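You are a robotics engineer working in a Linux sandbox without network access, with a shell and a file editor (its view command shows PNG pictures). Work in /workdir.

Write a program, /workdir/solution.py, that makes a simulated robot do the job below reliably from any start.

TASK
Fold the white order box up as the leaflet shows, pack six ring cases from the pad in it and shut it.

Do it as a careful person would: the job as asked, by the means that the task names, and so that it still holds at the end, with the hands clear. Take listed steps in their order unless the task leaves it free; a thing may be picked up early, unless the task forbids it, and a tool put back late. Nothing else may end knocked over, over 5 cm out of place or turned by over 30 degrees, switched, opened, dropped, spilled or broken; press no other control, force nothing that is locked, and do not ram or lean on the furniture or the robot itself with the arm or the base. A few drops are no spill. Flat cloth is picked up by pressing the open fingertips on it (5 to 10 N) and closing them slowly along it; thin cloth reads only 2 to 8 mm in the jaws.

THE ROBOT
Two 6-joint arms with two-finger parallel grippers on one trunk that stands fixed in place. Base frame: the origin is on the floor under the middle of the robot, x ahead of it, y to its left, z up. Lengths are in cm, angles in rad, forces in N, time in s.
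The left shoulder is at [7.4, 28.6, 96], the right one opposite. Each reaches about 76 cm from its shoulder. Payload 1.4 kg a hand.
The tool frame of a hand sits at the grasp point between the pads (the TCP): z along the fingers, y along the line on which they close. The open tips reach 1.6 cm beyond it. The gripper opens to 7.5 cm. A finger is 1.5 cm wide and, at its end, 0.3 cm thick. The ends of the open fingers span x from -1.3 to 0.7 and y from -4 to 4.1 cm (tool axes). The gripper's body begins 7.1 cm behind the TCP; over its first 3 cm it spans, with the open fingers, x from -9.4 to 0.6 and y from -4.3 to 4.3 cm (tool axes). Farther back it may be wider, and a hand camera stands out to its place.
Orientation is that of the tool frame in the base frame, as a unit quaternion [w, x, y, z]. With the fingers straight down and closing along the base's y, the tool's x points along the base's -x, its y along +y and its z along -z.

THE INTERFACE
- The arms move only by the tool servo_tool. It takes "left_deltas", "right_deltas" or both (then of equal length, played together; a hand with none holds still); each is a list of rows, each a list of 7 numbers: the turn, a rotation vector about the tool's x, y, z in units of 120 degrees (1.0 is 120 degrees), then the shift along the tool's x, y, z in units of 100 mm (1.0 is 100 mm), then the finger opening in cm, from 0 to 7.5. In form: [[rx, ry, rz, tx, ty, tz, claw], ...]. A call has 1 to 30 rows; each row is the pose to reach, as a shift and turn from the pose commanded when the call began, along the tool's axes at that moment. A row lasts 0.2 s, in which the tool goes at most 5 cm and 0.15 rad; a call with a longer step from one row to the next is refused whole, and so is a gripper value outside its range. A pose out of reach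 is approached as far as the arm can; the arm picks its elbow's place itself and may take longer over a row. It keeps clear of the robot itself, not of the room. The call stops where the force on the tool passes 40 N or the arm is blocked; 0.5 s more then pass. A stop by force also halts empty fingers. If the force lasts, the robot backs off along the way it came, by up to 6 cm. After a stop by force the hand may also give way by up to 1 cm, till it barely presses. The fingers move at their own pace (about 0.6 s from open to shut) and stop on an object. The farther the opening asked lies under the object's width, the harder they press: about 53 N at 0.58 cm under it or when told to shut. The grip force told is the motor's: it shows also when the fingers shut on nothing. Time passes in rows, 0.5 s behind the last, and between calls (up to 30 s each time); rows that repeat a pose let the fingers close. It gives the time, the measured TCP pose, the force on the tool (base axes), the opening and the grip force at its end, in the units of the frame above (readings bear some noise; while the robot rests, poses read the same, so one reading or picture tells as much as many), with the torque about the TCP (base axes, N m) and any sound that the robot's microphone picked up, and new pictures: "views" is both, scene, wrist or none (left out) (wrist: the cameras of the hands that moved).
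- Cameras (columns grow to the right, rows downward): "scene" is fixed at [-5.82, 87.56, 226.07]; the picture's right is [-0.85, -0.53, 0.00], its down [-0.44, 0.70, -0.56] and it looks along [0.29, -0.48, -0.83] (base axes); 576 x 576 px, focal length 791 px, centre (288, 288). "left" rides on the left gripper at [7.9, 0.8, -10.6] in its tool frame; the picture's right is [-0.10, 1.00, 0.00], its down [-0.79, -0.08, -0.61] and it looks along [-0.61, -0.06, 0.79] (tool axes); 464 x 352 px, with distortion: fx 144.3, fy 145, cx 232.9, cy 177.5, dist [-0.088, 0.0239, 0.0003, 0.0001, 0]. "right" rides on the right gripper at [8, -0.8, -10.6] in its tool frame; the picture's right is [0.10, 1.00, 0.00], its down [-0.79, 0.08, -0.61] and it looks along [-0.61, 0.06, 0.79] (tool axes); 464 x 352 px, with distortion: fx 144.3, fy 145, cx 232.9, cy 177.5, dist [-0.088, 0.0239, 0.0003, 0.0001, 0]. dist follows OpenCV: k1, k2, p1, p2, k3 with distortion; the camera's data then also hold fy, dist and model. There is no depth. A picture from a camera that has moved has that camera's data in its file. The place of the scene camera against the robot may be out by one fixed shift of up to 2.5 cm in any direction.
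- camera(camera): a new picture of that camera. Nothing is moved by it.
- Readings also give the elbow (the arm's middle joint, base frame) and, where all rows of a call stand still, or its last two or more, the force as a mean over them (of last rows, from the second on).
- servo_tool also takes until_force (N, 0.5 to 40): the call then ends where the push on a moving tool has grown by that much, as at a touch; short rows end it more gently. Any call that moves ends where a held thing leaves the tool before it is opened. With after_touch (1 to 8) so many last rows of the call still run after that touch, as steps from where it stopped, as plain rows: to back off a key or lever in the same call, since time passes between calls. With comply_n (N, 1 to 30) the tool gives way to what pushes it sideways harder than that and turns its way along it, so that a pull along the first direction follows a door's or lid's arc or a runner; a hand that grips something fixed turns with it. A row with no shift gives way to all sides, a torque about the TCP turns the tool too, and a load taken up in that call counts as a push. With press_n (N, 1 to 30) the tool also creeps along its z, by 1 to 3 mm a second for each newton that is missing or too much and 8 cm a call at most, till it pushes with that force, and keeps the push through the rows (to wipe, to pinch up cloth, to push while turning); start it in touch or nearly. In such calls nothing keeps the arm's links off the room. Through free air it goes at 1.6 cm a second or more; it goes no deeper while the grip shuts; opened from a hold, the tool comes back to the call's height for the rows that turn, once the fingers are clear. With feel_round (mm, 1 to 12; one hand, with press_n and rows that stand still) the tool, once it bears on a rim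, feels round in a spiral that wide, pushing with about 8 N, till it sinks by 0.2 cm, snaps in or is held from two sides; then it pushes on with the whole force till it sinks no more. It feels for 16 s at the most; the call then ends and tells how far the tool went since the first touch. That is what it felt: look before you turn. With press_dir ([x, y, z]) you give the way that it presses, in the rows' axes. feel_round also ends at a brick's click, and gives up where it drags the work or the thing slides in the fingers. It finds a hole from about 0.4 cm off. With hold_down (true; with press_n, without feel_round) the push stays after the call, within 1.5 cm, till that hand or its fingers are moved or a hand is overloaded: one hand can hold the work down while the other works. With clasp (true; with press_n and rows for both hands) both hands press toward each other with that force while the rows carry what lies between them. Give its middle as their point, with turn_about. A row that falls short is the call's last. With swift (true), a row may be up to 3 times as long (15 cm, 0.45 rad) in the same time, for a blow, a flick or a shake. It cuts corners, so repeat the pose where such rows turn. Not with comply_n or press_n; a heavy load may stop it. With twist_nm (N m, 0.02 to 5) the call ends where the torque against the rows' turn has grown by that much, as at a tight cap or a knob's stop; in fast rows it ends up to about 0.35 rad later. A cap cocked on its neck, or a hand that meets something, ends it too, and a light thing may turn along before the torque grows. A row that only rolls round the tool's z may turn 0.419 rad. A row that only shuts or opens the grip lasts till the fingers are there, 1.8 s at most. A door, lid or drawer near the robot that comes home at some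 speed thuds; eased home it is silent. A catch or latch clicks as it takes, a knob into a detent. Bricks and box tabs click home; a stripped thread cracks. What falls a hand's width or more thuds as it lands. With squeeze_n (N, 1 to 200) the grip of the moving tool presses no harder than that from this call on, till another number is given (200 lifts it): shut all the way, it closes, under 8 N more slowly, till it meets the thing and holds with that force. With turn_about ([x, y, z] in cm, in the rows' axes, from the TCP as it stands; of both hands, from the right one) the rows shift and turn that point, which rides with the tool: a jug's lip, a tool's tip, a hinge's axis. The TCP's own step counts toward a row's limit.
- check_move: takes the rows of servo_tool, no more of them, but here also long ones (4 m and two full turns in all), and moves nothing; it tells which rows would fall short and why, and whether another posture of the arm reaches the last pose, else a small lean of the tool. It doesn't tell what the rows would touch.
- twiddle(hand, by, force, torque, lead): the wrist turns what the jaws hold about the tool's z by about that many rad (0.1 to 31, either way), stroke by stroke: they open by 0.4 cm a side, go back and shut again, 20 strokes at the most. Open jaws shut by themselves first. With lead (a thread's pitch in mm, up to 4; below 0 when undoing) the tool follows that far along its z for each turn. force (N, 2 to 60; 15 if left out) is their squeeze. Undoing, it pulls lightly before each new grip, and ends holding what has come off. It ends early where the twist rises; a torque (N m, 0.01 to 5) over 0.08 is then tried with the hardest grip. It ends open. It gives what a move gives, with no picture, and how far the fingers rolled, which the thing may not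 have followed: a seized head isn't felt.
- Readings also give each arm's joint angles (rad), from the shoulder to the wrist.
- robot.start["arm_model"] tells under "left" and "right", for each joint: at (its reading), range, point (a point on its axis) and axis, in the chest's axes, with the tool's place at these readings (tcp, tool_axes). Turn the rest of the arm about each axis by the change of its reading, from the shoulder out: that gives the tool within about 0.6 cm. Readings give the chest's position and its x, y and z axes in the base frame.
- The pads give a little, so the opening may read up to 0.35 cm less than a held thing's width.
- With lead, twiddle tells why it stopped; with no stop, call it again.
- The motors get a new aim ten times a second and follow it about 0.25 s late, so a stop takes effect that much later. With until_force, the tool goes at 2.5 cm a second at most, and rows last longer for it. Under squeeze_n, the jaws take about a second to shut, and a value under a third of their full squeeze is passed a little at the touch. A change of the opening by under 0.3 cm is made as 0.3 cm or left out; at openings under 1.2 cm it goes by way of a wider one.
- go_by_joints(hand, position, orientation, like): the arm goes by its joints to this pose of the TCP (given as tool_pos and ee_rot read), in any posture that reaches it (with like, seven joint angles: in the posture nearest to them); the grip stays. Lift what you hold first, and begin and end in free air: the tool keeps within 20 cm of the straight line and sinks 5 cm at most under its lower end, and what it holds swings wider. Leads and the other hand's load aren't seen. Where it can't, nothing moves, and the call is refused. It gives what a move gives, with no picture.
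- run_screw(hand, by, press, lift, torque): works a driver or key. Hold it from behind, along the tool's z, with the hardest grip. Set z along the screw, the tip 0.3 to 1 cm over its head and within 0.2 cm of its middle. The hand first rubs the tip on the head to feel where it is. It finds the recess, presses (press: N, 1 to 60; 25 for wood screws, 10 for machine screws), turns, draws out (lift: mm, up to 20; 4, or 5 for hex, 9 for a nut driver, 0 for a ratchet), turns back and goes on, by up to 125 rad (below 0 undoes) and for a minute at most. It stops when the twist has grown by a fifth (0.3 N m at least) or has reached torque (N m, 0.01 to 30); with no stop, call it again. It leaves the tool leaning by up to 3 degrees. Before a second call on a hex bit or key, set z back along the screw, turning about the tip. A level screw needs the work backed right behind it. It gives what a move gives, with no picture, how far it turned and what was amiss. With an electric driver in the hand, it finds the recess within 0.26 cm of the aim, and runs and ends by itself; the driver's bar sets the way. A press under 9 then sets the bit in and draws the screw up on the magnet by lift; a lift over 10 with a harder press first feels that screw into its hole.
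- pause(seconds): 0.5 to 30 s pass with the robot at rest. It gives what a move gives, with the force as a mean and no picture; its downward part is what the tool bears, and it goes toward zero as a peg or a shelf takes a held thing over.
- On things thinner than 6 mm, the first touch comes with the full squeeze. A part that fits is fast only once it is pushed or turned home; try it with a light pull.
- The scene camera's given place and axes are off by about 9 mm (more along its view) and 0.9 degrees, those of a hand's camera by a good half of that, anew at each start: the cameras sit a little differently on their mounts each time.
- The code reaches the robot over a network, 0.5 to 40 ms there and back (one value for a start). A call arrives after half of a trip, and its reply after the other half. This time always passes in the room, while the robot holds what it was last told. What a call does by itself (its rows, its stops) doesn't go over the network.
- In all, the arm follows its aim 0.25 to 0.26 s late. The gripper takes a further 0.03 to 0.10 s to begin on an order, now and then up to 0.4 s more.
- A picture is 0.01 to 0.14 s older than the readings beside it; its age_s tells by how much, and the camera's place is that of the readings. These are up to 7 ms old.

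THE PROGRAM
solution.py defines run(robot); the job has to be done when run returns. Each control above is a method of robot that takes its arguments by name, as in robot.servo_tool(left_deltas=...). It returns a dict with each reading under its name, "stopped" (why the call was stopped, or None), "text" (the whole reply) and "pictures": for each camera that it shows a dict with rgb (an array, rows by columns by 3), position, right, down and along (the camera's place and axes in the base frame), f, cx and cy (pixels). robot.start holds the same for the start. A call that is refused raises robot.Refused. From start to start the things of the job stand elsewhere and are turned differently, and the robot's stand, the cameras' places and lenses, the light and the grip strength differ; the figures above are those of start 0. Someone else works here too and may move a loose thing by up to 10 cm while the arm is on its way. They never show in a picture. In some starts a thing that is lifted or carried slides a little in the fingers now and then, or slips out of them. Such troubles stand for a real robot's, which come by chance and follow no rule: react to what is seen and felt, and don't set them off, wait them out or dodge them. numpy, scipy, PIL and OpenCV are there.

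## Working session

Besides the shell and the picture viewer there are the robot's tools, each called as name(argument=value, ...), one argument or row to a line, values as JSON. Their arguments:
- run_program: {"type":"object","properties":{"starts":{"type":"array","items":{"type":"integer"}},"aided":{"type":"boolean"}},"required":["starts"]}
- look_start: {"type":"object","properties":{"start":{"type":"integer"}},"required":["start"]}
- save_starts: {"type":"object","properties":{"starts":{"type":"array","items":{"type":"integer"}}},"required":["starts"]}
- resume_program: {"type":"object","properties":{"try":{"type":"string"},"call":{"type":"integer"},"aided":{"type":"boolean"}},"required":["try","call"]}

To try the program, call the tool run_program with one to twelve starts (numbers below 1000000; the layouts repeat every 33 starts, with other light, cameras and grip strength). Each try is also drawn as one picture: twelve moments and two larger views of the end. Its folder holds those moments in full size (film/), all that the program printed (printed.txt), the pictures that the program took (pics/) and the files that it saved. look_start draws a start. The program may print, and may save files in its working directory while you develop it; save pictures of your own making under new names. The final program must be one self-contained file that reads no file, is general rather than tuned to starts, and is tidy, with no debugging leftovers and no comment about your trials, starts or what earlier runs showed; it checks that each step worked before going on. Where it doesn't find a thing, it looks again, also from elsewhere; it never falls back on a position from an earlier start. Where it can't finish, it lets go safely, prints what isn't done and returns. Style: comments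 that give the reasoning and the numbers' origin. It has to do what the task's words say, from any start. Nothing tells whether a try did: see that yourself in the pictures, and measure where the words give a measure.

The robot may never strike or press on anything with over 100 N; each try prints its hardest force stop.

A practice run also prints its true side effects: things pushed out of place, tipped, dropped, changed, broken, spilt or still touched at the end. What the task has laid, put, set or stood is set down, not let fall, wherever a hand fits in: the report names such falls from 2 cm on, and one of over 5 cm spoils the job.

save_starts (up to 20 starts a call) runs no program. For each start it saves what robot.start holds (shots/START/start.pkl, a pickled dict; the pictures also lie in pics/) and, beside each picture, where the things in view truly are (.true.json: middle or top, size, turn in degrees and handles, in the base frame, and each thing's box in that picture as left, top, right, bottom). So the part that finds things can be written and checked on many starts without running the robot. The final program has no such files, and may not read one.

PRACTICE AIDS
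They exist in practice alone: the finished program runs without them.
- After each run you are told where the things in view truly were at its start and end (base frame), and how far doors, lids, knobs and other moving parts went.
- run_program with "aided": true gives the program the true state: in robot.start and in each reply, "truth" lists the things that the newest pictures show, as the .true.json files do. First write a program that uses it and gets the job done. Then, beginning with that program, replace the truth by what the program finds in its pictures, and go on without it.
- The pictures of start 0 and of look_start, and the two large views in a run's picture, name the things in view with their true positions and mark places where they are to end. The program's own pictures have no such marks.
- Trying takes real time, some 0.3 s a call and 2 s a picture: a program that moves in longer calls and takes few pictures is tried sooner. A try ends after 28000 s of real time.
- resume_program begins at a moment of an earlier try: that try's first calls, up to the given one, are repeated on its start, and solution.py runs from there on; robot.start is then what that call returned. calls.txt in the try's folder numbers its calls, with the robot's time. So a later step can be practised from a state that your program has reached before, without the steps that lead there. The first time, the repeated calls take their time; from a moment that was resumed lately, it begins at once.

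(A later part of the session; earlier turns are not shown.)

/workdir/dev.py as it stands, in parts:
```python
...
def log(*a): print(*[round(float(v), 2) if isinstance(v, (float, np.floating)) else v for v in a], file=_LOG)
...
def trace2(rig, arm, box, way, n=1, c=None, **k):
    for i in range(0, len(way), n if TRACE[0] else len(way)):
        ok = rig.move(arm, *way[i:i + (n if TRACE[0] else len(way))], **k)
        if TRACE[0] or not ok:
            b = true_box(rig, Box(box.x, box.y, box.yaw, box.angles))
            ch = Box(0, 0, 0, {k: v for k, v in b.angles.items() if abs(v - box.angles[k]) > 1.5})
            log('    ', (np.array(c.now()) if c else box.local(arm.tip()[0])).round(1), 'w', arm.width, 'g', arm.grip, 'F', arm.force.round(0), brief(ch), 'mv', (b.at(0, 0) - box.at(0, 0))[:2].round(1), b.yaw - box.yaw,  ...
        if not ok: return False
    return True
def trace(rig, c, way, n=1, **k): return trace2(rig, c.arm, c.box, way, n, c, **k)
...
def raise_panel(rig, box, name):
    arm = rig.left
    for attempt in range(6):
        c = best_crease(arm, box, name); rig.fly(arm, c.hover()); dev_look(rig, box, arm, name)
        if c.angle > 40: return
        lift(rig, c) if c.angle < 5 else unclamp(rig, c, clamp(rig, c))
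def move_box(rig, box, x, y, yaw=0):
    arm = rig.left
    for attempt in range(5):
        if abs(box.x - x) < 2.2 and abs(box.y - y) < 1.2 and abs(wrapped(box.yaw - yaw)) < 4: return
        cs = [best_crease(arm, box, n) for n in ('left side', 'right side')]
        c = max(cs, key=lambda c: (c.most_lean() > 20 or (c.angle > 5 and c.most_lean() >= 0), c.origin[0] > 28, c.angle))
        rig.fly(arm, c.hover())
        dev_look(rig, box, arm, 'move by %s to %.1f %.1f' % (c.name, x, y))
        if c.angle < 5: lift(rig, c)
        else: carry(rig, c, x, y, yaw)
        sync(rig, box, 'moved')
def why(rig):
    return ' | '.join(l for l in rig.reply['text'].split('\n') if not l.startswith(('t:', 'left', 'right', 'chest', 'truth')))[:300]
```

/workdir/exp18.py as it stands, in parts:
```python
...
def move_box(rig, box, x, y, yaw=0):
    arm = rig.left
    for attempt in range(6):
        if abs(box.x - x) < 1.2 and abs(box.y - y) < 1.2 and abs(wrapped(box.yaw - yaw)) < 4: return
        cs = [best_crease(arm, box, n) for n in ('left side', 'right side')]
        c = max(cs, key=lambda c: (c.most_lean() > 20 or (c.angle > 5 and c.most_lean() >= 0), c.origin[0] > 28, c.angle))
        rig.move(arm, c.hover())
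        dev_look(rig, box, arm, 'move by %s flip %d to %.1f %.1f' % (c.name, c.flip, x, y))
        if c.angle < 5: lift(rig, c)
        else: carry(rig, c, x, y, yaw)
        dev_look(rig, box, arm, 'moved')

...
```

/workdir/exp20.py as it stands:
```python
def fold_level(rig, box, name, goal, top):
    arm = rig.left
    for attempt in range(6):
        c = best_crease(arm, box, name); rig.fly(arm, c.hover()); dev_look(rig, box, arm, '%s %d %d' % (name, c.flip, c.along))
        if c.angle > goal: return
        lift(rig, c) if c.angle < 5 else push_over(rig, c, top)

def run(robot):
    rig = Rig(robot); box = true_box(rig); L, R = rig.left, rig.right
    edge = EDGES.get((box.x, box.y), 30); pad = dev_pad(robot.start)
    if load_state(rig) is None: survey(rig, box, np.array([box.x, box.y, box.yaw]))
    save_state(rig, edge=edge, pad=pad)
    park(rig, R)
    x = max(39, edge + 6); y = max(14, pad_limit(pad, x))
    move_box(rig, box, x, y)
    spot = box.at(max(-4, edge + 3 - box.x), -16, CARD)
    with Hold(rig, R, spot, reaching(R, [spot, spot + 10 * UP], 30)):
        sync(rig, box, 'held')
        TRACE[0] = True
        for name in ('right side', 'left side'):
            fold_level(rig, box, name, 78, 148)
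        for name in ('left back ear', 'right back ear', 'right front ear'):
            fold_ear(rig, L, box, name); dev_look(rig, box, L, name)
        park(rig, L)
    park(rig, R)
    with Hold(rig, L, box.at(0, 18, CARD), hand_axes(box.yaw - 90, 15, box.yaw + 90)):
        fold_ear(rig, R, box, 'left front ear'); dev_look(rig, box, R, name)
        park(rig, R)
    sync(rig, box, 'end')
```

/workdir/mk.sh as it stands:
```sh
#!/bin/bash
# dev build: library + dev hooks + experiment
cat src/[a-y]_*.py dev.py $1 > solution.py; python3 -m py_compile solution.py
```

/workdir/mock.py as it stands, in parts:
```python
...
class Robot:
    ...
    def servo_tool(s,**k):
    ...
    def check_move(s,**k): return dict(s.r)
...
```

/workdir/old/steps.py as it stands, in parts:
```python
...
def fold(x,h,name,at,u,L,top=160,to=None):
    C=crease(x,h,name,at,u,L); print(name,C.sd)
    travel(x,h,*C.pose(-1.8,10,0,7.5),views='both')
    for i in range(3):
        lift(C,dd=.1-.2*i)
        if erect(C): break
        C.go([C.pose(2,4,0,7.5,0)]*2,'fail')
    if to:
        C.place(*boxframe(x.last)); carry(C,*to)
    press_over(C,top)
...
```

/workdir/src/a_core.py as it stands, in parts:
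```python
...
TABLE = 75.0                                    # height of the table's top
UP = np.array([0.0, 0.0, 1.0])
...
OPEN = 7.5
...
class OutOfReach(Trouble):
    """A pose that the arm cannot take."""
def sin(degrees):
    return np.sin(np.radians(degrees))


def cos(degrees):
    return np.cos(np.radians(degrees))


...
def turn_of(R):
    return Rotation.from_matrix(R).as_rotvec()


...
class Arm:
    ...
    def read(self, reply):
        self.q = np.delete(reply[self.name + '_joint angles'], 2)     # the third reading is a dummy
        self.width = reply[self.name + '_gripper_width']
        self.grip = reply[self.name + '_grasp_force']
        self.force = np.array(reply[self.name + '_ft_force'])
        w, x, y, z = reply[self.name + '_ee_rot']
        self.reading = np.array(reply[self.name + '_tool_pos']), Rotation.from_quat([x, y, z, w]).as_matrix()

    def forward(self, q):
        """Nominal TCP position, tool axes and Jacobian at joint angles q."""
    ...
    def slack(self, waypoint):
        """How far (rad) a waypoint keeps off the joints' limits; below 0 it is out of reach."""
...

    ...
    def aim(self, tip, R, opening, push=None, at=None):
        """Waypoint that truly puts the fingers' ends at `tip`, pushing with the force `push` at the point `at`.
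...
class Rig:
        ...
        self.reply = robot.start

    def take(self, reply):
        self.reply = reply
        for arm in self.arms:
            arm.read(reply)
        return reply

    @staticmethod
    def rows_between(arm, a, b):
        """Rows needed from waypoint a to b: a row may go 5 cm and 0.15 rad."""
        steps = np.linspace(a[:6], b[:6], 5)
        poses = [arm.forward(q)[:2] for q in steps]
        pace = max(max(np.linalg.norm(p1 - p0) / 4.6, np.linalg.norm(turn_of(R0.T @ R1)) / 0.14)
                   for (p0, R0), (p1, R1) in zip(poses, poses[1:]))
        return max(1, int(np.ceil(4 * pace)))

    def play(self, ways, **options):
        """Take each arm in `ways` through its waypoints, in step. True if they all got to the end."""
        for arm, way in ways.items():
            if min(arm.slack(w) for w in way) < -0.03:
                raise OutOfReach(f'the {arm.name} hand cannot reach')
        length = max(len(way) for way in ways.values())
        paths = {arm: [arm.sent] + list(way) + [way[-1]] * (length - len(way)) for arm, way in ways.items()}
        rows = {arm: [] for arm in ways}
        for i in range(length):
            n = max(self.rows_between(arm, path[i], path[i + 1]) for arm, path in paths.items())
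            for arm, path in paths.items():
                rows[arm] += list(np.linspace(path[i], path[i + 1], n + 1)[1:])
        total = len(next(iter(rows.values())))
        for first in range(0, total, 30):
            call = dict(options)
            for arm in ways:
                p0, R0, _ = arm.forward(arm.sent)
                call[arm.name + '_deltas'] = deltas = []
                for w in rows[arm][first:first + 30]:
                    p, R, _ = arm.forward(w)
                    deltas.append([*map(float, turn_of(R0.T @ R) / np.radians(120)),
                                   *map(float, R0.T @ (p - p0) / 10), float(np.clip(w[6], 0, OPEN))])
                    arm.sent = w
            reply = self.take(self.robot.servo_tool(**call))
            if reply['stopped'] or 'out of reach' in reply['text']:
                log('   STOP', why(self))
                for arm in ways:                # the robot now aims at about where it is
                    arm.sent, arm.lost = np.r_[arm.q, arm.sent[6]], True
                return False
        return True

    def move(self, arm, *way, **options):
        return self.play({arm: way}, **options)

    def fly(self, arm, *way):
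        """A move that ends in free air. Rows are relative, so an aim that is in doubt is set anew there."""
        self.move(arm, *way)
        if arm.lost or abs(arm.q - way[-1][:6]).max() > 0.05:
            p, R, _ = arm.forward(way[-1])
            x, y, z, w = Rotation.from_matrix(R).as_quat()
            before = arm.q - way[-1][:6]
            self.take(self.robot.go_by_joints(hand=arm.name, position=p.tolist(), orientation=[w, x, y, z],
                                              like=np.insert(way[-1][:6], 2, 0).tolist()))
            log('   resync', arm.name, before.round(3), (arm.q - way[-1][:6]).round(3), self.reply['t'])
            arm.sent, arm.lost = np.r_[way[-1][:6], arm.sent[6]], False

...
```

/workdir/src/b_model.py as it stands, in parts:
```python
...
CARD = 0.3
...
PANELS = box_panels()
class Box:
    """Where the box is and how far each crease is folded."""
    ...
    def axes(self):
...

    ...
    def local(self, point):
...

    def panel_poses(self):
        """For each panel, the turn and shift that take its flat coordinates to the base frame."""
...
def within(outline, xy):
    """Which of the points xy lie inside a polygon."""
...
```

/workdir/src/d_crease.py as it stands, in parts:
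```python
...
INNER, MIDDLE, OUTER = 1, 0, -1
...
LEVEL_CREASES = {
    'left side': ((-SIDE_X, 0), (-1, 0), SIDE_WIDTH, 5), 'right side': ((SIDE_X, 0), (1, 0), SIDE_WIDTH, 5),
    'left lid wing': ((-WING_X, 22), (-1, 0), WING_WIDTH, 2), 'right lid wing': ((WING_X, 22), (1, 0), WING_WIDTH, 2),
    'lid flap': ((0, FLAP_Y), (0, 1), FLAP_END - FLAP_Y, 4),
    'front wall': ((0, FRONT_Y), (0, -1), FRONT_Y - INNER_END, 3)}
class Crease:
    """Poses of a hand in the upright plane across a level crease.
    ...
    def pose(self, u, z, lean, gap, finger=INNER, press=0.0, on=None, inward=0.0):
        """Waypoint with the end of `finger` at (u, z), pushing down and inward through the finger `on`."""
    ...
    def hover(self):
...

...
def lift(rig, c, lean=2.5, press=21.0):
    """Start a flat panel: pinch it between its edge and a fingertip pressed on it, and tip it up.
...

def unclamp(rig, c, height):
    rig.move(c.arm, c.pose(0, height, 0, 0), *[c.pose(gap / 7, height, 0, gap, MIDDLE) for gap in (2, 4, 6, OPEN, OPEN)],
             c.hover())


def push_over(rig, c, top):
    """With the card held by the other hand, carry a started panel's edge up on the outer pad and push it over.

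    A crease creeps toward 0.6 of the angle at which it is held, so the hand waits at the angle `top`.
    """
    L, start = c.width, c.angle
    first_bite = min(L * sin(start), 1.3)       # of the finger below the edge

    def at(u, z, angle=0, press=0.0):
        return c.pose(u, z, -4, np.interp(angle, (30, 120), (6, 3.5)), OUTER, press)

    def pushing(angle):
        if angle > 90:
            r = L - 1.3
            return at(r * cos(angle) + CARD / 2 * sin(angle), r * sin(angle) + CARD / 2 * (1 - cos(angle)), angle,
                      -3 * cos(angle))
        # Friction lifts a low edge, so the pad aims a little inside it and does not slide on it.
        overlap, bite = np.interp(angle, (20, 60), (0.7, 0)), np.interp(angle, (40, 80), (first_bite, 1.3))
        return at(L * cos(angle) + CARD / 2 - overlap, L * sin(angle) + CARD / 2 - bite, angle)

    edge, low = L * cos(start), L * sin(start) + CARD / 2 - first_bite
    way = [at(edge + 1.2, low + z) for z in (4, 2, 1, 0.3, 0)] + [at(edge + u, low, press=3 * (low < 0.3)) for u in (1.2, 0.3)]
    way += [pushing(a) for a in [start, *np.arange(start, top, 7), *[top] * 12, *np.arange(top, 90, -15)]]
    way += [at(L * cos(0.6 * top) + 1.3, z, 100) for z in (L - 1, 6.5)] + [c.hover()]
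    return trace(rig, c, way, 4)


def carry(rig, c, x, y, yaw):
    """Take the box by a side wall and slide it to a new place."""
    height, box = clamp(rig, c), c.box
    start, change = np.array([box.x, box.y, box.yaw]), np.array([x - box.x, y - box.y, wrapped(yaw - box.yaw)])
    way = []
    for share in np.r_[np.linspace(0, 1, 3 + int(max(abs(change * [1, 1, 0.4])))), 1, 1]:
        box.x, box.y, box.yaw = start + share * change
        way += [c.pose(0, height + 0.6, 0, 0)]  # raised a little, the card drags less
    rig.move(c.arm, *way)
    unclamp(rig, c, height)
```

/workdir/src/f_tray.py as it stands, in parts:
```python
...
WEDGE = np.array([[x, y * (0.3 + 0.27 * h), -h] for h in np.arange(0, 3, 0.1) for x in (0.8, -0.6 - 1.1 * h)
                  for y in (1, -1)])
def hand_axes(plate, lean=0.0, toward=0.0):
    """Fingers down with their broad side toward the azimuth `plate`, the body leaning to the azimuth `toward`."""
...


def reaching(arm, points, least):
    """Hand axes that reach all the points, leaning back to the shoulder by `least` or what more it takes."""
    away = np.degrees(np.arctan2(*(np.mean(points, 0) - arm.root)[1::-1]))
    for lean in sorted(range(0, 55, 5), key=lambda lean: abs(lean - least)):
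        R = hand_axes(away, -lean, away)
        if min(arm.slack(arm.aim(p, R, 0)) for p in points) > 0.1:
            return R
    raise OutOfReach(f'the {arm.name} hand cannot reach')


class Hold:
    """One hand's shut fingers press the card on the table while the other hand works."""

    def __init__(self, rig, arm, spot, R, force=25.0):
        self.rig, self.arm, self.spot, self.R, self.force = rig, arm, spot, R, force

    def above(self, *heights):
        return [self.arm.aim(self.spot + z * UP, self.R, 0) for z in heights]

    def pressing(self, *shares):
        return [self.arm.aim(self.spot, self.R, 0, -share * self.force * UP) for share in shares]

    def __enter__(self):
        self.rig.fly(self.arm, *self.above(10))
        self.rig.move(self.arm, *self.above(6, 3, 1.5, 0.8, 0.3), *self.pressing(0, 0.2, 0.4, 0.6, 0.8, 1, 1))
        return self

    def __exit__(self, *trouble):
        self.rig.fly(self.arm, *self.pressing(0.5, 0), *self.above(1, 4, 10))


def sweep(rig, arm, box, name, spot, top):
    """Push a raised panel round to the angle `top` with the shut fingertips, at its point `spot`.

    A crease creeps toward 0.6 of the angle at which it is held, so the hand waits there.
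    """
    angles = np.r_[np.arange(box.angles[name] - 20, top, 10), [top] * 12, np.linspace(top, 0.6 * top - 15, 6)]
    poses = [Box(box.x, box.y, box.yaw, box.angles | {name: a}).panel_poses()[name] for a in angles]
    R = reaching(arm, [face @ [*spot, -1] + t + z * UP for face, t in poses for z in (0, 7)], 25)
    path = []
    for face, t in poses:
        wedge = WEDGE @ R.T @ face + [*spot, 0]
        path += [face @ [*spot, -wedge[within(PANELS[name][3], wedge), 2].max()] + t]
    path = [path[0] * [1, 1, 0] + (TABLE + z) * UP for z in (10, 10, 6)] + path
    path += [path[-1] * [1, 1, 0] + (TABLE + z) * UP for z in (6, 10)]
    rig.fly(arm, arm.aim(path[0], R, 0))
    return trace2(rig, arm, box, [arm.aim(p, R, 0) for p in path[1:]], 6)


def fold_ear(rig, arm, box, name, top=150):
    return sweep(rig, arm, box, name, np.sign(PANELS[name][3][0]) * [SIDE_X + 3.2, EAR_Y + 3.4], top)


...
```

```bash
cd /workdir
grep -rl "check_move" old/*.py | head; grep -rh -i "would\|short" runs/0*/printed.txt runs/0*/log.txt 2>/dev/null | cut -c1-330 | sed 's/[0-9.]\+/N/g' | sort | uniq -c | sort -rn | head -12
```

```text
old/exp1.py
     24 STOP None ['left hand out of reach, approached as far as the arm can: row N (row N: joint N at its end (N is at the shoulder); short by N cm and N rad)']
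      5 STOP None ["left hand out of reach, approached as far as the arm can: row N (row N: the arm would meet the robot's body; short by N cm and N rad)"]
      2 STOP None ['left hand out of reach, approached as far as the arm can: row N (row N: the arm would meet the other arm; short by N cm and N rad)']
      1 right hand would fall short: row N (row N: joint N at its end (N is at the shoulder); short by N cm and N rad; no clear posture reaches the last pose from here; it does with the tool turned by [-N, -N, N] rad about the base axes)
      1 left hand out of reach, approached as far as the arm can: row N (row N: joint N at its end (N is at the shoulder); short by N cm and N rad)
      1 STOP stopped in row N (left hand): the arm was blocked (hand on something outside); the commanded pose is now the measured one ["left hand out of reach, approached as far as the arm can: row N (row N: the arm would meet the robot's body; short by N cm and N rad)"]
      1 STOP None ['right hand out of reach, approached as far as the arm can: row N (row N: the arm would meet the other arm; short by N cm and N rad)']
```

```bash
cd /workdir && python3 - <<'EOF'
s=open('src/a_core.py').read()
a=s.index('    def play('); b=s.index('    def move(')
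s=s[:a]+'''    @staticmethod
    def rows(arm, way):
        """Waypoints as the robot takes them: turns and shifts from its present aim, in the tool's axes."""
        p0, R0, _ = arm.forward(arm.sent)
        poses = [arm.forward(w) for w in way]
        return {arm.name + '_deltas': [[*(turn_of(R0.T @ R) / np.radians(120)).tolist(), *(R0.T @ (p - p0) / 10).tolist(),
                                        float(np.clip(w[6], 0, OPEN))] for w, (p, R, _) in zip(way, poses)]}

    def clear(self, arm, way, slack=0.03):
        """Whether an arm can take these waypoints without meeting its limits, the trunk or the other arm."""
        if min(map(arm.slack, way)) < slack:
            return False
        some = list(np.linspace(arm.sent, way[0], 4)[1:-1]) + [way[i] for i in np.linspace(0, len(way) - 1, 12).astype(int)]
        return 'fall short' not in self.robot.check_move(**self.rows(arm, some))['text']

    def move(self, arm, *way, **options):
        """Take an arm through waypoints. True if it got to the end."""
        if min(map(arm.slack, way)) < -0.03:
            raise OutOfReach(f'the {arm.name} hand cannot reach')
        steps = [w for a, b in zip((arm.sent,) + way, way) for w in np.linspace(a, b, self.rows_between(arm, a, b) + 1)[1:]]
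        for first in range(0, len(steps), 30):
            part = steps[first:first + 30]
            reply = self.take(self.robot.servo_tool(**self.rows(arm, part), **options))
            arm.sent = part[-1]
            if reply['stopped'] or 'out of reach' in reply['text']:
                log('   STOP', why(self))
                arm.sent, arm.lost = np.r_[arm.q, arm.sent[6]], True      # the robot now aims at about where it is
                return False
        return True

'''+s[s.index('    def fly('):]
open('src/a_core.py','w').write(s)

s=open('dev.py').read()
s=s[:s.index('def why')]+'''def why(rig):
    return ' | '.join(l for l in rig.reply['text'].split('\\n') if 'stopped' in l or 'reach' in l)[:260]
'''
s=s.replace("'' if ok else why(rig), ","")
open('dev.py','w').write(s)

s=open('src/d_crease.py').read()
a=s.index('def push_over('); b=s.index('def carry')
s=s[:a]+'''def crease_moment(name, angle, rest):
    """N cm with which a crease resists: measured on a side wall, and taken in proportion to the crease's length."""
    _, point, axis, outline = PANELS[name]
    on_crease = outline[abs((outline - point[:2]) @ [axis[1], -axis[0]]) < 0.01]
    return 0.011 * np.ptp(on_crease @ axis[:2]) * max(0, angle - max(rest, 0.6 * (angle - 10)))


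def push_over(rig, c, top):
    """With the card held by the other hand, carry a panel's edge up on the outer pad and push it over.

    A crease creeps toward 0.6 of the angle at which it is held, so the hand waits at the angle `top`.
    """
    L, start = c.width, max(c.angle, 0)
    first_bite = min(L * sin(start) + CARD / 2, 1.3)          # of the finger below the edge

    def at(u, z, angle=0, press=0.0, inward=0.0):
        return c.pose(u, z, -6, np.interp(angle, (30, 120), (6, 3.5)), OUTER, press, inward=inward)

    def pushing(angle):
        force = crease_moment(c.name, angle, start) / (L - 1.3) + 0.7       # and what the joints' friction takes
        if angle > 90:
            r = L - 1.3
            return at(r * cos(angle) + CARD / 2 * sin(angle), r * sin(angle) + CARD / 2 * (1 - cos(angle)), angle,
                      -force * cos(angle), force * sin(angle))
        # Only friction lifts a low edge, so the pad bears on it harder and does not slide on it.
        bite = np.interp(angle, (20, 70), (first_bite, 1.3))
        return at(L * cos(angle) + CARD / 2 * sin(angle), L * sin(angle) + CARD / 2 - bite, angle, 0,
                  np.interp(angle, (25, 60), (3.5, force)))

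    edge, low = L * cos(start), L * sin(start) + CARD / 2 - first_bite
    way = [at(edge + 1.2, low + z) for z in (4, 2, 1, 0.3, 0)]
    if low < 0.3:
        way += [at(edge + u, 0, 0, press, inward) for u, press, inward in
                ((1.2, 4, 0), (0.6, 4, 1), (0, 4, 2), (0, 3, 3.5), (0, 1.5, 3.5))]
    way += [pushing(a) for a in [start, *np.arange(start, top, 7), *[top] * 12, *np.arange(top, 90, -15)]]
    way += [at(L * cos(0.6 * top) + 1.3, z, 100) for z in (L - 1, 6.5)] + [c.hover()]
    return trace(rig, c, way, 5)


'''+s[b:]
open('src/d_crease.py','w').write(s)

s=open('src/f_tray.py').read()
a=s.index('def reaching'); b=s.index('class Hold')
s=s[:a]+'''def postures(arm, point, lean):
    """Hand axes for work at a point: leaning back to the shoulder by about `lean`, the nearest to that first."""
    away = np.degrees(np.arctan2(*(point - arm.root)[1::-1]))
    return [hand_axes(away, -a, away) for a in sorted(range(-5, 55, 5), key=lambda a: abs(a - lean))]


def first_clear(rig, arm, ways):
    for way in ways:
        if rig.clear(arm, way):
            return way
    raise OutOfReach(f'the {arm.name} hand cannot reach')


'''+s[b:]
a=s.index('class Hold'); b=s.index('def fold_ear')
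s=s[:a]+'''class Hold:
    """One hand's shut fingers press the card on the table while the other hand works."""

    def __init__(self, rig, arm, spot, orientations, force=25.0):
        self.rig, self.arm = rig, arm
        self.way = first_clear(rig, arm, ([arm.aim(spot + z * UP, R, 0) for z in (10, 6, 3, 1.5, 0.8, 0.3)] +
                                          [arm.aim(spot, R, 0, -f * UP) for f in np.linspace(0, force, 6)]
                                          for R in orientations))

    def __enter__(self):
        self.rig.fly(self.arm, self.way[0])
        self.rig.move(self.arm, *self.way[1:])
        return self

    def __exit__(self, *trouble):
        self.rig.fly(self.arm, *self.way[-3::-2], self.way[0])


def sweep(rig, arm, box, name, spot, top):
    """Push a raised panel round to the angle `top` with the shut fingertips, at its point `spot`."""
    start = box.angles[name]
    angles = np.r_[np.arange(start - 20, top, 10), [top] * 12, np.linspace(top, 0.6 * top - 15, 6)]
    poses = [Box(box.x, box.y, box.yaw, box.angles | {name: a}).panel_poses()[name] for a in angles]
    _, point, axis, outline = PANELS[name]
    lever = abs((spot - point[:2]) @ [axis[1], -axis[0]])

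    def way(R):
        tips, pushes = [], []
        for angle, (face, t) in zip(angles, poses):
            wedge = WEDGE @ R.T @ face + [*spot, 0]
            tips += [face @ [*spot, -wedge[within(outline, wedge), 2].max()] + t]
            pushes += [face[:, 2] * (crease_moment(name, angle, start) / lever + 0.4) * (angle > start)]
        return ([arm.aim(tips[0] * [1, 1, 0] + (TABLE + z) * UP, R, 0) for z in (10, 6)] +
                [arm.aim(tip, R, 0, push) for tip, push in zip(tips, pushes)] +
                [arm.aim(tips[-1] * [1, 1, 0] + (TABLE + z) * UP, R, 0) for z in (6, 10)])

    first, *rest = first_clear(rig, arm, map(way, postures(arm, poses[0][0] @ [*spot, 0] + poses[0][1], 25)))
    rig.fly(arm, first)
    return trace2(rig, arm, box, rest, 9)


'''+s[b:]
open('src/f_tray.py','w').write(s)
s=open('exp20.py').read()
s=s.replace("lift(rig, c) if c.angle < 5 else push_over(rig, c, top)","push_over(rig, c, top)").replace("range(6)","range(3)")
s=s.replace("reaching(R, [spot, spot + 10 * UP], 30)","postures(R, spot, 30)")
s=s.replace("Hold(rig, L, box.at(0, 18, CARD), hand_axes(box.yaw - 90, 15, box.yaw + 90))","Hold(rig, L, box.at(0, 14, CARD), postures(L, box.at(0, 14), 0))")
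open('exp20.py','w').write(s)
EOF
./mk.sh exp20.py; POSE=40.5,14.2,-4,60 python3 mock.py 0; POSE=39.5,28,0,60 python3 mock.py 6; grep -n " 33\.2" runs/049_start0/calls.txt
```

```text
0 calls 117 t 210.7
6 calls 126 t 224.6
16:16 33.2 s servo_tool
```

run_program(
  starts=[0],
  aided=true,
)

```text
start 0: the program crashed; ended at 55 s after 29 calls; force stops 0; side effects: none; picture: runs/050_start0/film.png
truly, at the start (base frame, cm): white order box middle [51.7, 14.9, 75.1], turned 22.0 degrees; ring case middle [52.5, -34.9, 76.9], turned 126.0 degrees; white order box inside top [51.6, 15.0, 75.3], turned 22.0 degrees; ring case middle [59.1, -29.5, 76.9], turned 134.0 degrees; ring case middle [65.6, -24.1, 76.9], turned 132.0 degrees; ring case middle [60.5, -17.9, 76.9], turned 125.0 degrees; ring case middle [47.4, -28.7, 76.9], turned 133.0 degrees; ring case middle [54.0, -23.3, 76.9], turned 130.0 degrees; white order box left side middle [40.0, 10.2, 75.1], turned to 0.0 degrees (shut 90.0, open 0.0); white order box left back ear middle [36.0, 20.0, 75.1], turned to 0.0 degrees (shut 90.0, open 0.0); white order box left front ear middle [44.0, 0.2, 75.1], turned to -0.0 degrees (shut 90.0, open 0.0); white order box left lid wing middle [33.1, 30.1, 75.1], turned to 0.0 degrees (shut 90.0, open 0.0); white order box front wall middle [55.6, 5.0, 75.1], turned to -0.0 degrees (shut 90.0, open 0.0); white order box back wall middle [47.7, 24.7, 75.1], turned to -0.0 degrees (shut 90.0, open 0.0); pink mould half middle [47.5, -45.0, 75.8], turned -84.0 degrees; white order box wall top middle [56.7, 2.4, 75.1], turned to 0.0 degrees (shut 90.0, open 0.0)
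truly, at the end (base frame, cm): white order box middle [42.4, 14.0, 75.2], turned 0.0 degrees; ring case middle [52.5, -34.9, 76.9], turned 126.0 degrees; white order box inside top [42.4, 14.1, 75.3], turned 0.0 degrees; ring case middle [59.1, -29.5, 76.9], turned 134.0 degrees; ring case middle [65.6, -24.1, 76.9], turned 132.0 degrees; ring case middle [60.5, -17.9, 76.9], turned 125.0 degrees; ring case middle [54.0, -23.3, 76.9], turned 130.0 degrees; white order box right side middle [55.0, 14.0, 75.2], turned to 1.2 degrees (shut 90.0, open 0.0); white order box inner wall middle [42.4, -2.2, 75.2], turned to 0.1 degrees (shut 90.0, open 0.0); white order box wall top middle [42.4, 0.6, 75.2], turned to -0.1 degrees (shut 90.0, open 0.0); white order box left front ear middle [30.6, 3.2, 77.0], turned to -0.1 degrees (shut 90.0, open 0.0); white order box front wall middle [42.4, 3.3, 75.2], turned to -0.0 degrees (shut 90.0, open 0.0); white order box right back ear middle [55.0, 24.5, 75.2], turned to 0.3 degrees (shut 90.0, open 0.0); white order box right front ear middle [55.0, 3.2, 75.2], turned to 0.3 degrees (shut 90.0, open 0.0); white order box back wall middle [42.4, 24.6, 75.2], turned to -0.2 degrees (shut 90.0, open 0.0); white order box left side middle [30.6, 14.0, 77.0], turned to 48.1 degrees (shut 90.0, open 0.0)
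truly, parts that move: white order box left side turns from 90 (shut) to 0 (open) degrees: 0 at the start, 0 to 86.9 on the way, 48.1 at the end; white order box left back ear turns from 90 (shut) to 0 (open) degrees: 0 at the start, 0 to 0.7 on the way, 0.5 at the end; white order box left front ear turns from 90 (shut) to 0 (open) degrees: -0 at the start, -0.1 to -0 on the way, -0.1 at the end; white order box left lid wing turns from 90 (shut) to 0 (open) degrees: 0 at the start, 0 to 0 on the way, 0 at the end; white order box front wall turns from 90 (shut) to 0 (open) degrees: -0 at the start, -0 to 0.3 on the way, -0 at the end; white order box back wall turns from 90 (shut) to 0 (open) degrees: -0 at the start, -0.3 to 0.3 on the way, -0.2 at the end; white order box wall top turns from 90 (shut) to 0 (open) degrees: 0 at the start, -0.1 to 0 on the way, -0.1 at the end; white order box lid turns from 90 (shut) to 0 (open) degrees: -0 at the start, -0.4 to -0 on the way, 0 at the end
Traceback (most recent call last):
  File "solution.py", line 912, in run
    fold_level(rig, box, name, 78, 148)
    ~~~~~~~~~~^^^^^^^^^^^^^^^^^^^^^^^^^
  File "solution.py", line 897, in fold_level
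    push_over(rig, c, top)
    ~~~~~~~~~^^^^^^^^^^^^^
  File "solution.py", line 607, in push_over
    return trace(rig, c, way, 5)
  File "solution.py", line 859, in trace
    def trace(rig, c, way, n=1, **k): return trace2(rig, c.arm, c.box, way, n, c, **k)
                                             ~~~~~~^^^^^^^^^^^^^^^^^^^^^^^^^^^^^^^^^^^
  File "solution.py", line 852, in trace2
    ok = rig.move(arm, *way[i:i + (n if TRACE[0] else len(way))], **k)
  File "solution.py", line 200, in move
    raise OutOfReach(f'the {arm.name} hand cannot reach')
<run_path>.OutOfReach: the left hand cannot reach
```

```bash
cd /workdir && cat runs/050_start0/log.txt | cut -c1-200
```

```text
state from /workdir/runs/049_start0/state.pkl
move by left side to 41.0 14.0 t 3.7 box 51.7 14.9 22.0  ?iw,lf,rs,rfe,rbe,rlw
  lift g 13.9 0.12 -1.78
moved t 11.5 box 51.8 14.9 22.0 ls=12 ?iw,lf,rs,rfe,rbe,rlw
move by left side to 41.0 14.0 t 12.3 box 51.8 14.9 22.0 ls=12 ?iw,lf,rs,rfe,rbe,rlw
moved t 23.3 box 44.3 14.6 1.0 ls=33 ?iw,lf,rs,rfe,rbe,rlw
move by left side to 41.0 14.0 t 24.4 box 44.3 14.6 1.0 ls=33 ?l,lf,rs,rfe,rbe,rlw
moved t 34.0 box 43.2 14.4 1.0 ls=46 ?l,lf,rs,rfe,rbe,rlw
move by left side to 41.0 14.0 t 34.9 box 43.2 14.4 1.0 ls=46 ?l,lf,rs,rfe,rbe,rlw
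   STOP stopped in row 16 (left hand): the held thing left the tool; the commanded pose is now the measured one
moved t 44.1 box 42.4 14.0 0.0 ls=48 ?l,lf,rs,rfe,rbe,rlw
held t 49.5 box 42.4 14.0 0.0 ls=48 ?l,lf,llw,rs,rbe,rlw
   resync left [ 0.01 -0.01  0.03 -0.01 -0.    0.  ] [ 0. -0. -0. -0. -0.  0.] 52.5
right side 1 0 t 52.5 box 42.4 14.0 0.0 ls=48 ?bw,l,lf,lbe,llw,rlw
```

```bash
cd /workdir && python3 - <<'EOF'
s=open('src/d_crease.py').read()
s=s.replace('''def push_over(rig, c, top):
    """With the card held by the other hand, carry a panel's edge up on the outer pad and push it over.
''','''def over_way(c, top):
    """With the card held by the other hand: carry a panel's edge up on the outer pad and push it over.
''')
s=s.replace('''        return c.pose(u, z, -6, np.interp(angle, (30, 120), (6, 3.5)), OUTER, press, inward=inward)
''','''        return c.pose(u, z, -4, np.interp(angle, (30, 120), (6, 3.5)), OUTER, press, inward=inward)
''')
s=s.replace("way = [at(edge + 1.2, low + z) for z in (4, 2, 1, 0.3, 0)]","way = [c.hover()] + [at(edge + 1.1, low + z) for z in (3, 1.5, 0.6, 0)]")
s=s.replace("((1.2, 4, 0), (0.6, 4, 1)","((1.1, 4, 0), (0.6, 4, 1)")
s=s.replace('''    way += [at(L * cos(0.6 * top) + 1.3, z, 100) for z in (L - 1, 6.5)] + [c.hover()]
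    return trace(rig, c, way, 5)
''','''    return way + [at(L * cos(0.6 * top) + 1.3, z, 100) for z in (L - 1, 6.5)] + [c.hover()]


def push_over(rig, arm, box, name, top):
    room = LEVEL_CREASES[name][3]
    options = [Crease(arm, box, name, flip, along) for flip in (1, -1) for along in (-room, -room / 2, 0, room / 2, room)]
    # Near the holding hand, at the front, the push turns the blank least.
    for c in sorted(options, key=lambda c: box.local(c.origin)[1] - 10 * min(arm.slack(c.hover()), 0.3)):
        way = over_way(c, top)
        if rig.clear(arm, way):
            log('  over', c.flip, c.along)
            rig.fly(arm, way[0])
            return trace(rig, c, way[1:], 5)
    raise OutOfReach(f'the {name} is out of reach')
''')
a=s.index('def unclamp'); b=s.index('def crease_moment')
s=s[:a]+'''def unclamp(rig, c, height):
    """Let the panel spring back between the opening fingers, following it so that it doesn't shove the box."""
    way = []
    for angle in np.linspace(90, max(c.angle, 48), 5):
        gap = CARD + max(0, c.width * sin(angle) - height) * cos(angle) / sin(angle)
        way += [c.pose(c.width * cos(angle) + CARD / 2, height, 0, gap, OUTER)]
    edge = c.width * cos(angle)
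    rig.fly(c.arm, *way, *[c.pose(edge + u, height, 0, gap, OUTER) for u, gap in ((0.6, 4), (1.2, 6), (1.2, 6))], c.hover())


'''+s[b:]
open('src/d_crease.py','w').write(s)
s=open('exp20.py').read()
s=s.replace("push_over(rig, c, top)","push_over(rig, arm, box, name, top)")
open('exp20.py','w').write(s)
s=open('dev.py').read()
s=s.replace("abs(box.x - x) < 2.2","abs(box.x - x) < 1.2")
open('dev.py','w').write(s)
EOF
./mk.sh exp20.py; POSE=42,14.2,0,0 python3 mock.py 0; grep over tmp/mock/log.txt; POSE=39.5,28,0,60 python3 mock.py 6
```

```text
0 calls 132 t 252.6
  over -1 -5
  over -1 -5
  over -1 -5
  over -1 5
  over -1 5
  over -1 5
6 calls 132 t 229.6
```

run_program(
  starts=[0],
  aided=true,
)

```text
start 0: the program ran to its end; ended at 220 s after 148 calls; force stops 0; side effects: none; picture: runs/051_start0/film.png
truly, at the start (base frame, cm): white order box middle [51.7, 14.9, 75.1], turned 22.0 degrees; ring case middle [52.5, -34.9, 76.9], turned 126.0 degrees; white order box inside top [51.6, 15.0, 75.3], turned 22.0 degrees; ring case middle [59.1, -29.5, 76.9], turned 134.0 degrees; ring case middle [65.6, -24.1, 76.9], turned 132.0 degrees; ring case middle [60.5, -17.9, 76.9], turned 125.0 degrees; ring case middle [47.4, -28.7, 76.9], turned 133.0 degrees; ring case middle [54.0, -23.3, 76.9], turned 130.0 degrees; white order box left side middle [40.0, 10.2, 75.1], turned to 0.0 degrees (shut 90.0, open 0.0); white order box left back ear middle [36.0, 20.0, 75.1], turned to 0.0 degrees (shut 90.0, open 0.0); white order box left front ear middle [44.0, 0.2, 75.1], turned to -0.0 degrees (shut 90.0, open 0.0); white order box left lid wing middle [33.1, 30.1, 75.1], turned to 0.0 degrees (shut 90.0, open 0.0); white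 order box front wall middle [55.6, 5.0, 75.1], turned to -0.0 degrees (shut 90.0, open 0.0); white order box back wall middle [47.7, 24.7, 75.1], turned to -0.0 degrees (shut 90.0, open 0.0); pink mould half middle [47.5, -45.0, 75.8], turned -84.0 degrees; white order box wall top middle [56.7, 2.4, 75.1], turned to 0.0 degrees (shut 90.0, open 0.0)
truly, at the end (base frame, cm): white order box middle [39.1, 14.4, 75.2], turned 3.0 degrees; ring case middle [52.5, -34.9, 76.9], turned 126.0 degrees; white order box inside top [39.1, 14.6, 75.3], turned 3.0 degrees; ring case middle [59.1, -29.5, 76.9], turned 134.0 degrees; ring case middle [65.6, -24.1, 76.9], turned 132.0 degrees; ring case middle [60.5, -17.9, 76.9], turned 125.0 degrees; ring case middle [47.4, -28.7, 76.9], turned 133.0 degrees; ring case middle [54.0, -23.3, 76.9], turned 130.0 degrees; white order box back wall middle [38.5, 25.0, 75.2], turned to -0.1 degrees (shut 90.0, open 0.0); white order box lid middle [38.0, 35.1, 75.2], turned to 0.1 degrees (shut 90.0, open 0.0); white order box left back ear middle [30.0, 22.3, 78.5], turned to 78.3 degrees (shut 90.0, open 0.0); white order box left lid wing middle [26.4, 34.8, 75.1], turned to -0.0 degrees (shut 90.0, open 0.0); white order box right back ear middle [51.1, 25.6, 75.2], turned to 0.7 degrees (shut 90.0, open 0.0); white order box right lid wing middle [49.5, 36.0, 75.2], turned to 0.6 degrees (shut 90.0, open 0.0); white order box lid flap middle [37.5, 44.7, 75.2], turned to 0.7 degrees (shut 90.0, open 0.0); white order box left side middle [27.9, 13.8, 77.4], turned to 65.6 degrees (shut 90.0, open 0.0)
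truly, parts that move: white order box left side turns from 90 (shut) to 0 (open) degrees: 0 at the start, 0 to 133.9 on the way, 65.6 at the end; white order box left back ear turns from 90 (shut) to 0 (open) degrees: 0 at the start, 0 to 141.3 on the way, 78.3 at the end; white order box left front ear turns from 90 (shut) to 0 (open) degrees: -0 at the start, -0 to 136.7 on the way, 75.4 at the end; white order box left lid wing turns from 90 (shut) to 0 (open) degrees: 0 at the start, 0 to 0 on the way, -0 at the end; white order box front wall turns from 90 (shut) to 0 (open) degrees: -0 at the start, -2.5 to 0.2 on the way, 0.1 at the end; white order box back wall turns from 90 (shut) to 0 (open) degrees: -0 at the start, -1.7 to 0.6 on the way, -0.1 at the end; white order box wall top turns from 90 (shut) to 0 (open) degrees: 0 at the start, -0.5 to 4.4 on the way, -0.5 at the end; white order box lid turns from 90 (shut) to 0 (open) degrees: -0 at the start, -0.4 to 0.3 on the way, 0.1 at the end
```

```bash
cd /workdir && cat runs/051_start0/log.txt | cut -c1-200
```

```text
state from /workdir/runs/050_start0/state.pkl
move by left side to 41.0 14.0 t 3.7 box 51.7 14.9 22.0  ?iw,lf,rs,rfe,rbe,rlw
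  lift g 11.8 -0.04 -2.32
moved t 11.5 box 52.0 15.0 22.0 ls=12 ?iw,lf,rs,rfe,rbe,rlw
move by left side to 41.0 14.0 t 12.3 box 52.0 15.0 22.0 ls=12 ?iw,lf,rs,rfe,rbe,rlw
moved t 23.9 box 42.8 14.2 0.0 ls=40 ?iw,lf,rs,rfe,rbe,rlw
move by left side to 41.0 14.0 t 25.0 box 42.8 14.2 0.0 ls=40 ?l,lf,rs,rfe,rbe,rlw
moved t 33.8 box 40.3 14.1 -1.0 ls=49 ?l,lf,rs,rfe,rbe,rlw
held t 39.3 box 40.3 14.1 -1.0 ls=49 ?l,lf,llw,rs,rbe,rlw
right side 1 0 t 41.1 box 40.3 14.1 -1.0 ls=49 ?l,lf,ls,lbe,llw,rlw
  over -1 -5
     [-0.2  0.4 -4.3] w 5.99 g 0.0 F [-5.  1.  4.]  mv [0. 0.] 0.0 
     [-1.1  0.6 -3.9] w 6.03 g 1.0 F [ 2. -1.  0.]  mv [0. 0.] 0.0 
     [-1.5  1.4 -4.3] w 6.03 g 2.4 F [ 7. -1. -2.] fw=-2 rs=6 mv [-0.5  0.1] 2.0 
     [-1.3  2.6 -1.8] w 5.0 g 2.6 F [ 6.  0. -3.] fw=-2 wt=4 iw=6 rs=10 mv [-1.5  0.2] 5.0 
     [-7.   3.4 -9.5] w 4.07 g 0.0 F [ 1. -1.  1.]  mv [-1.7  0.4] 6.0 
     [ -8.7   2.  -10.2] w 3.48 g 0.1 F [ 2. -0. -2.]  mv [-1.7  0.4] 6.0 
     [-9.   1.2 -9.7] w 3.48 g 0.1 F [ 1. -1.  1.]  mv [-1.7  0.4] 6.0 
     [-9.1  1.2 -9.7] w 3.48 g 0.5 F [ 2. -0. -0.]  mv [-1.7  0.4] 6.0 
     [-8.8  2.  -9.9] w 3.48 g 0.1 F [-1.  1.  0.]  mv [-1.7  0.4] 6.0 
     [-3.3  8.2 -0.8] w 7.47 g 0.1 F [-0.  0. -0.]  mv [-1.7  0.4] 6.0 
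right side 1 0 t 67.9 box 38.6 14.5 5.0 ls=49 ?bw,l,lf,lbe,llw,rlw
  over 1 -5
     [-0.4  0.7 -4.8] w 5.96 g 0.1 F [-4.  2.  5.]  mv [0. 0.] 0.0 
     [-1.1  0.7 -4.3] w 5.99 g 1.7 F [ 6. -2.  0.]  mv [0. 0.] 0.0 
     [-1.3  1.6 -4. ] w 6.03 g 2.2 F [ 6. -0. -2.] rs=6 mv [-0.2  0. ] 0.0 
     [-4.3  3.4 -7.5] w 5.03 g 0.0 F [ 6. -3. -1.]  mv [-0.3  0. ] 0.0 
     [-6.7  3.7 -8.9] w 4.03 g 0.2 F [-0.  1. -1.]  mv [-0.3  0. ] 0.0 
     [-8.2  2.2 -9.6] w 3.44 g 0.2 F [ 2. -2. -0.]  mv [-0.3  0. ] 0.0 
     [-8.5  1.4 -8.8] w 3.44 g 0.0 F [ 2. -1. -0.]  mv [-0.3  0. ] 0.0 
     [-8.5  1.4 -8.8] w 3.44 g 0.1 F [ 2. -1. -0.]  mv [-0.3  0. ] 0.0 
     [-8.5  1.4 -8.8] w 3.44 g 0.0 F [ 1. -1. -1.]  mv [-0.3  0. ] 0.0 
     [-2.7  6.6 -4.2] w 3.92 g 0.2 F [-3.  2. -1.]  mv [-0.3  0. ] 0.0 
     [-3.2  8.6 -0.7] w 7.51 g 0.0 F [-2.  1. -2.]  mv [-0.3  0. ] 0.0 
right side 1 0 t 86.9 box 38.3 14.5 5.0 ls=49 ?l,lf,ls,lbe,llw,rlw
  over 1 -5
     [-0.1  0.6 -4.2] w 5.99 g 0.1 F [-4.  2.  4.]  mv [0. 0.] 0.0 
     [-1.1  0.7 -4.4] w 6.03 g 1.2 F [-3.  3.  1.]  mv [0. 0.] 0.0 
     [-1.4  1.5 -4.1] w 6.03 g 1.9 F [ 6.  0. -2.] rs=6 mv [-0.2  0.1] 1.0 
     [-4.3  3.5 -8. ] w 5.03 g 0.0 F [ 3. -2.  0.]  mv [-0.4  0.1] 2.0 
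     [-6.6  3.5 -9.1] w 4.03 g 0.0 F [ 2. -1.  0.]  mv [-0.4  0.1] 2.0 
     [-8.1  2.2 -9.3] w 3.44 g 0.0 F [ 1. -1. -0.]  mv [-0.4  0.1] 2.0 
     [-8.5  1.4 -9. ] w 3.44 g 0.0 F [ 1. -1.  1.]  mv [-0.4  0.1] 2.0 
     [-8.5  1.4 -9. ] w 3.44 g 0.0 F [ 2. -1. -1.]  mv [-0.4  0.1] 2.0 
     [-8.5  1.4 -9. ] w 3.44 g 0.0 F [ 2. -1. -1.]  mv [-0.4  0.1] 2.0 
     [-2.7  6.5 -4.3] w 4.03 g 0.0 F [-3.  2. -1.]  mv [-0.4  0.1] 2.0 
     [-3.   8.4 -0.8] w 7.51 g 0.1 F [-1.  1.  0.]  mv [-0.4  0.1] 2.0 
   STOP left hand out of reach, approached as far as the arm can: row 3 (row 3: the arm would meet the other arm; short by 1.8 cm and 0.0 rad)
   resync left [-0.17  0.44 -0.68  0.24 -0.   -0.18] [-0.    0.01 -0.01  0.01  0.01 -0.  ] 107.9
left side -1 0 t 107.9 box 37.9 14.6 7.0 ls=49 ?l,lf,llw,rs,rbe,rlw
  over -1 2.5
     [-2.6  3.3 -5.3] w 5.51 g 0.3 F [-2.  2. -0.] ls=50 mv [0. 0.] 0.0 
     [-3.6  4.  -4.6] w 4.66 g 0.8 F [-2. -1. -1.] ls=75 mv [0. 0.] 0.0 
     [-4.   3.9 -2.8] w 3.74 g 1.7 F [-6.  1.  2.] ls=90 mv [0.1 0. ] -1.0 
     [-4.4  2.3 -0.1] w 3.48 g 2.2 F [-7.  1.  5.] ls=92 mv [ 0.9 -0.1] -3.0 
     [-4.4  2.1 -0.1] w 3.48 g 1.4 F [-6.  2.  3.] ls=91 mv [ 0.9 -0.2] -3.0 
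     [-4.4  2.1 -0.1] w 3.48 g 1.9 F [-5.  1.  3.] ls=91 mv [ 0.9 -0.2] -3.0 
     [-4.4  3.  -2. ] w 3.48 g 1.8 F [-1. -0. -3.] bw=-2 ls=90 mv [ 0.9 -0.2] -3.0 
     [-2.7  8.8  0.3] w 7.47 g 0.0 F [-1.  2. -1.] ls=52 mv [ 0.9 -0.2] -3.0 
left side -1 0 t 121.9 box 38.8 14.4 4.0 ls=52 ?l,lf,llw,rs,rbe,rlw
  over -1 2.5
     [-2.6  3.4 -5.1] w 5.4 g 0.0 F [-1.  0.  0.]  mv [0. 0.] 0.0 
     [-3.8  4.1 -4.8] w 4.55 g 0.5 F [-3.  2. -1.] ls=78 mv [0. 0.] 0.0 
     [-4.5  3.9 -3.5] w 3.63 g 1.9 F [-5.  1.  2.] ls=101 mv [0.2 0. ] -1.0 
     [-4.8  2.6 -1.3] w 3.63 g 2.3 F [-7.  1.  4.] ls=112 mv [0.2 0. ] -1.0 
     [-4.8  2.6 -1.3] w 3.63 g 2.0 F [-6.  0.  6.] ls=112 mv [0.2 0. ] -1.0 
     [-4.8  2.6 -1.3] w 3.63 g 1.5 F [-7.  2.  6.] ls=112 mv [0.2 0. ] -1.0 
     [-4.4  3.6 -2.9] w 3.96 g 0.7 F [-2. -1. -1.] ls=92 mv [0.2 0. ] -1.0 
     [-2.7  8.6  0.1] w 7.51 g 0.0 F [ 0. -0. -2.] ls=63 mv [0.2 0. ] -1.0 
left side -1 0 t 137.5 box 39.0 14.4 3.0 ls=63 ?l,lf,llw,rs,rbe,rlw
  over -1 2.5
     [-2.9  3.8 -4.7] w 5.11 g 0.1 F [-1.  1.  1.]  mv [0. 0.] 0.0 
     [-4.2  4.2 -4.6] w 4.25 g 0.8 F [-3.  1.  0.] ls=88 mv [0. 0.] 0.0 
     [-5.   3.7 -3.9] w 3.44 g 1.7 F [-6.  2.  3.] ls=115 mv [0.1 0. ] 0.0 
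     [-5.7  2.9 -3.6] w 3.4 g 0.8 F [-6.  1.  5.] ls=134 mv [0.1 0. ] 0.0 
     [-5.7  2.9 -3.6] w 3.4 g 0.3 F [-5.  1.  5.] ls=134 mv [0.1 0. ] 0.0 
     [-5.7  2.9 -3.6] w 3.4 g 0.9 F [-5.  1.  5.] ls=134 mv [0.1 0. ] 0.0 
     [-2.8  4.  -3.5] w 4.03 g 0.0 F [ 2. -0.  1.] ls=77 mv [0.1 0. ] 0.0 
     [-2.8  8.8  0.1] w 7.51 g 0.1 F [ 0. -1. -1.] ls=77 mv [0.1 0. ] 0.0 
     [-11.9  13.2   2.9] w 0.0 g 40.7 F [-1. -1. -0.] ls=84 lbe=11 mv [0.1 0. ] 0.0 
     [-9.3  6.   4.4] w 0.0 g 40.8 F [2. 1. 0.] ls=67 lbe=133 mv [0.1 0. ] 0.0 
     [-9.7  5.7  4.2] w 0.0 g 40.8 F [-0.  1.  1.] lbe=141 mv [0.1 0. ] 0.0 
     [-8.9 10.5  4.1] w 0.0 g 41.0 F [ 2.  0. -0.] lbe=79 mv [0.1 0. ] 0.0 
     [-9.4 10.8  9.7] w 0.0 g 41.1 F [-1.  0. -1.] lbe=78 mv [0.1 0. ] 0.0 
left back ear t 164.9 box 39.1 14.4 3.0 ls=63 lbe=78 ?l,lf,rs,rfe,rbe,rlw
     [13.5 10.9  1.2] w 0.0 g 40.6 F [ 0.  0. -3.]  mv [0. 0.] 0.0 
     [12.9  5.3  2.4] w 0.0 g 40.7 F [-2.  1. -0.]  mv [0. 0.] 0.0 
     [12.9  5.   2. ] w 0.0 g 40.4 F [0. 1. 1.]  mv [0. 0.] 0.0 
     [13.4  9.7  2.8] w 0.0 g 41.0 F [ 2. -1. -0.]  mv [0. 0.] 0.0 
     [13.2 10.   9.6] w 0.0 g 40.5 F [-1.  0. -1.]  mv [0. 0.] 0.0 
right back ear t 177.1 box 39.1 14.4 3.0 ls=63 lbe=78 ?l,lf,ls,lbe,llw,rfe
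     [ 13.8 -11.9   1.5] w 0.0 g 41.3 F [-2.  1.  0.]  mv [0. 0.] 0.0 
     [13.  -5.   2.2] w 0.0 g 40.4 F [ 2. -2. -1.]  mv [0. 0.] 0.0 
     [12.8 -4.5  1.6] w 0.0 g 40.8 F [ 1. -1. -0.]  mv [0. 0.] 0.0 
     [ 13.5 -10.6   2.9] w 0.0 g 40.4 F [2. 0. 0.]  mv [0. 0.] 0.0 
     [ 13.5 -11.2   9.5] w 0.0 g 40.7 F [-2.  2. -2.]  mv [0. 0.] 0.0 
right front ear t 189.5 box 39.1 14.4 3.0 ls=63 lbe=78 ?bw,l,lf,lbe,llw,rlw
     [-10.6 -11.5   3.6] w 0.0 g 37.6 F [-3. -3.  0.] ls=82 lfe=11 mv [0. 0.] 0.0 
     [-9.3 -7.9  4. ] w 0.0 g 37.7 F [-1. -9.  3.] ls=91 lfe=92 mv [0. 0.] 0.0 
     [-10.   -6.2   3.9] w 0.0 g 37.1 F [-0. -2.  1.] ls=67 lfe=137 mv [0. 0.] 0.0 
     [-8.8 -9.5  4.6] w 0.0 g 37.9 F [ 1.  3. -1.] ls=66 lfe=76 mv [0. 0.] 0.0 
     [ -9.2 -10.3   9.7] w 0.0 g 37.4 F [-0. -1. -1.] ls=66 lfe=75 mv [0. 0.] 0.0 
right front ear t 214.8 box 39.1 14.4 3.0 ls=66 lfe=75 lbe=78 ?fw,wt,iw,lf,rs,rfe
end t 219.5 box 39.1 14.4 3.0 ls=66 lfe=75 lbe=78 ?fw,wt,iw,lfe,rs,rfe
```

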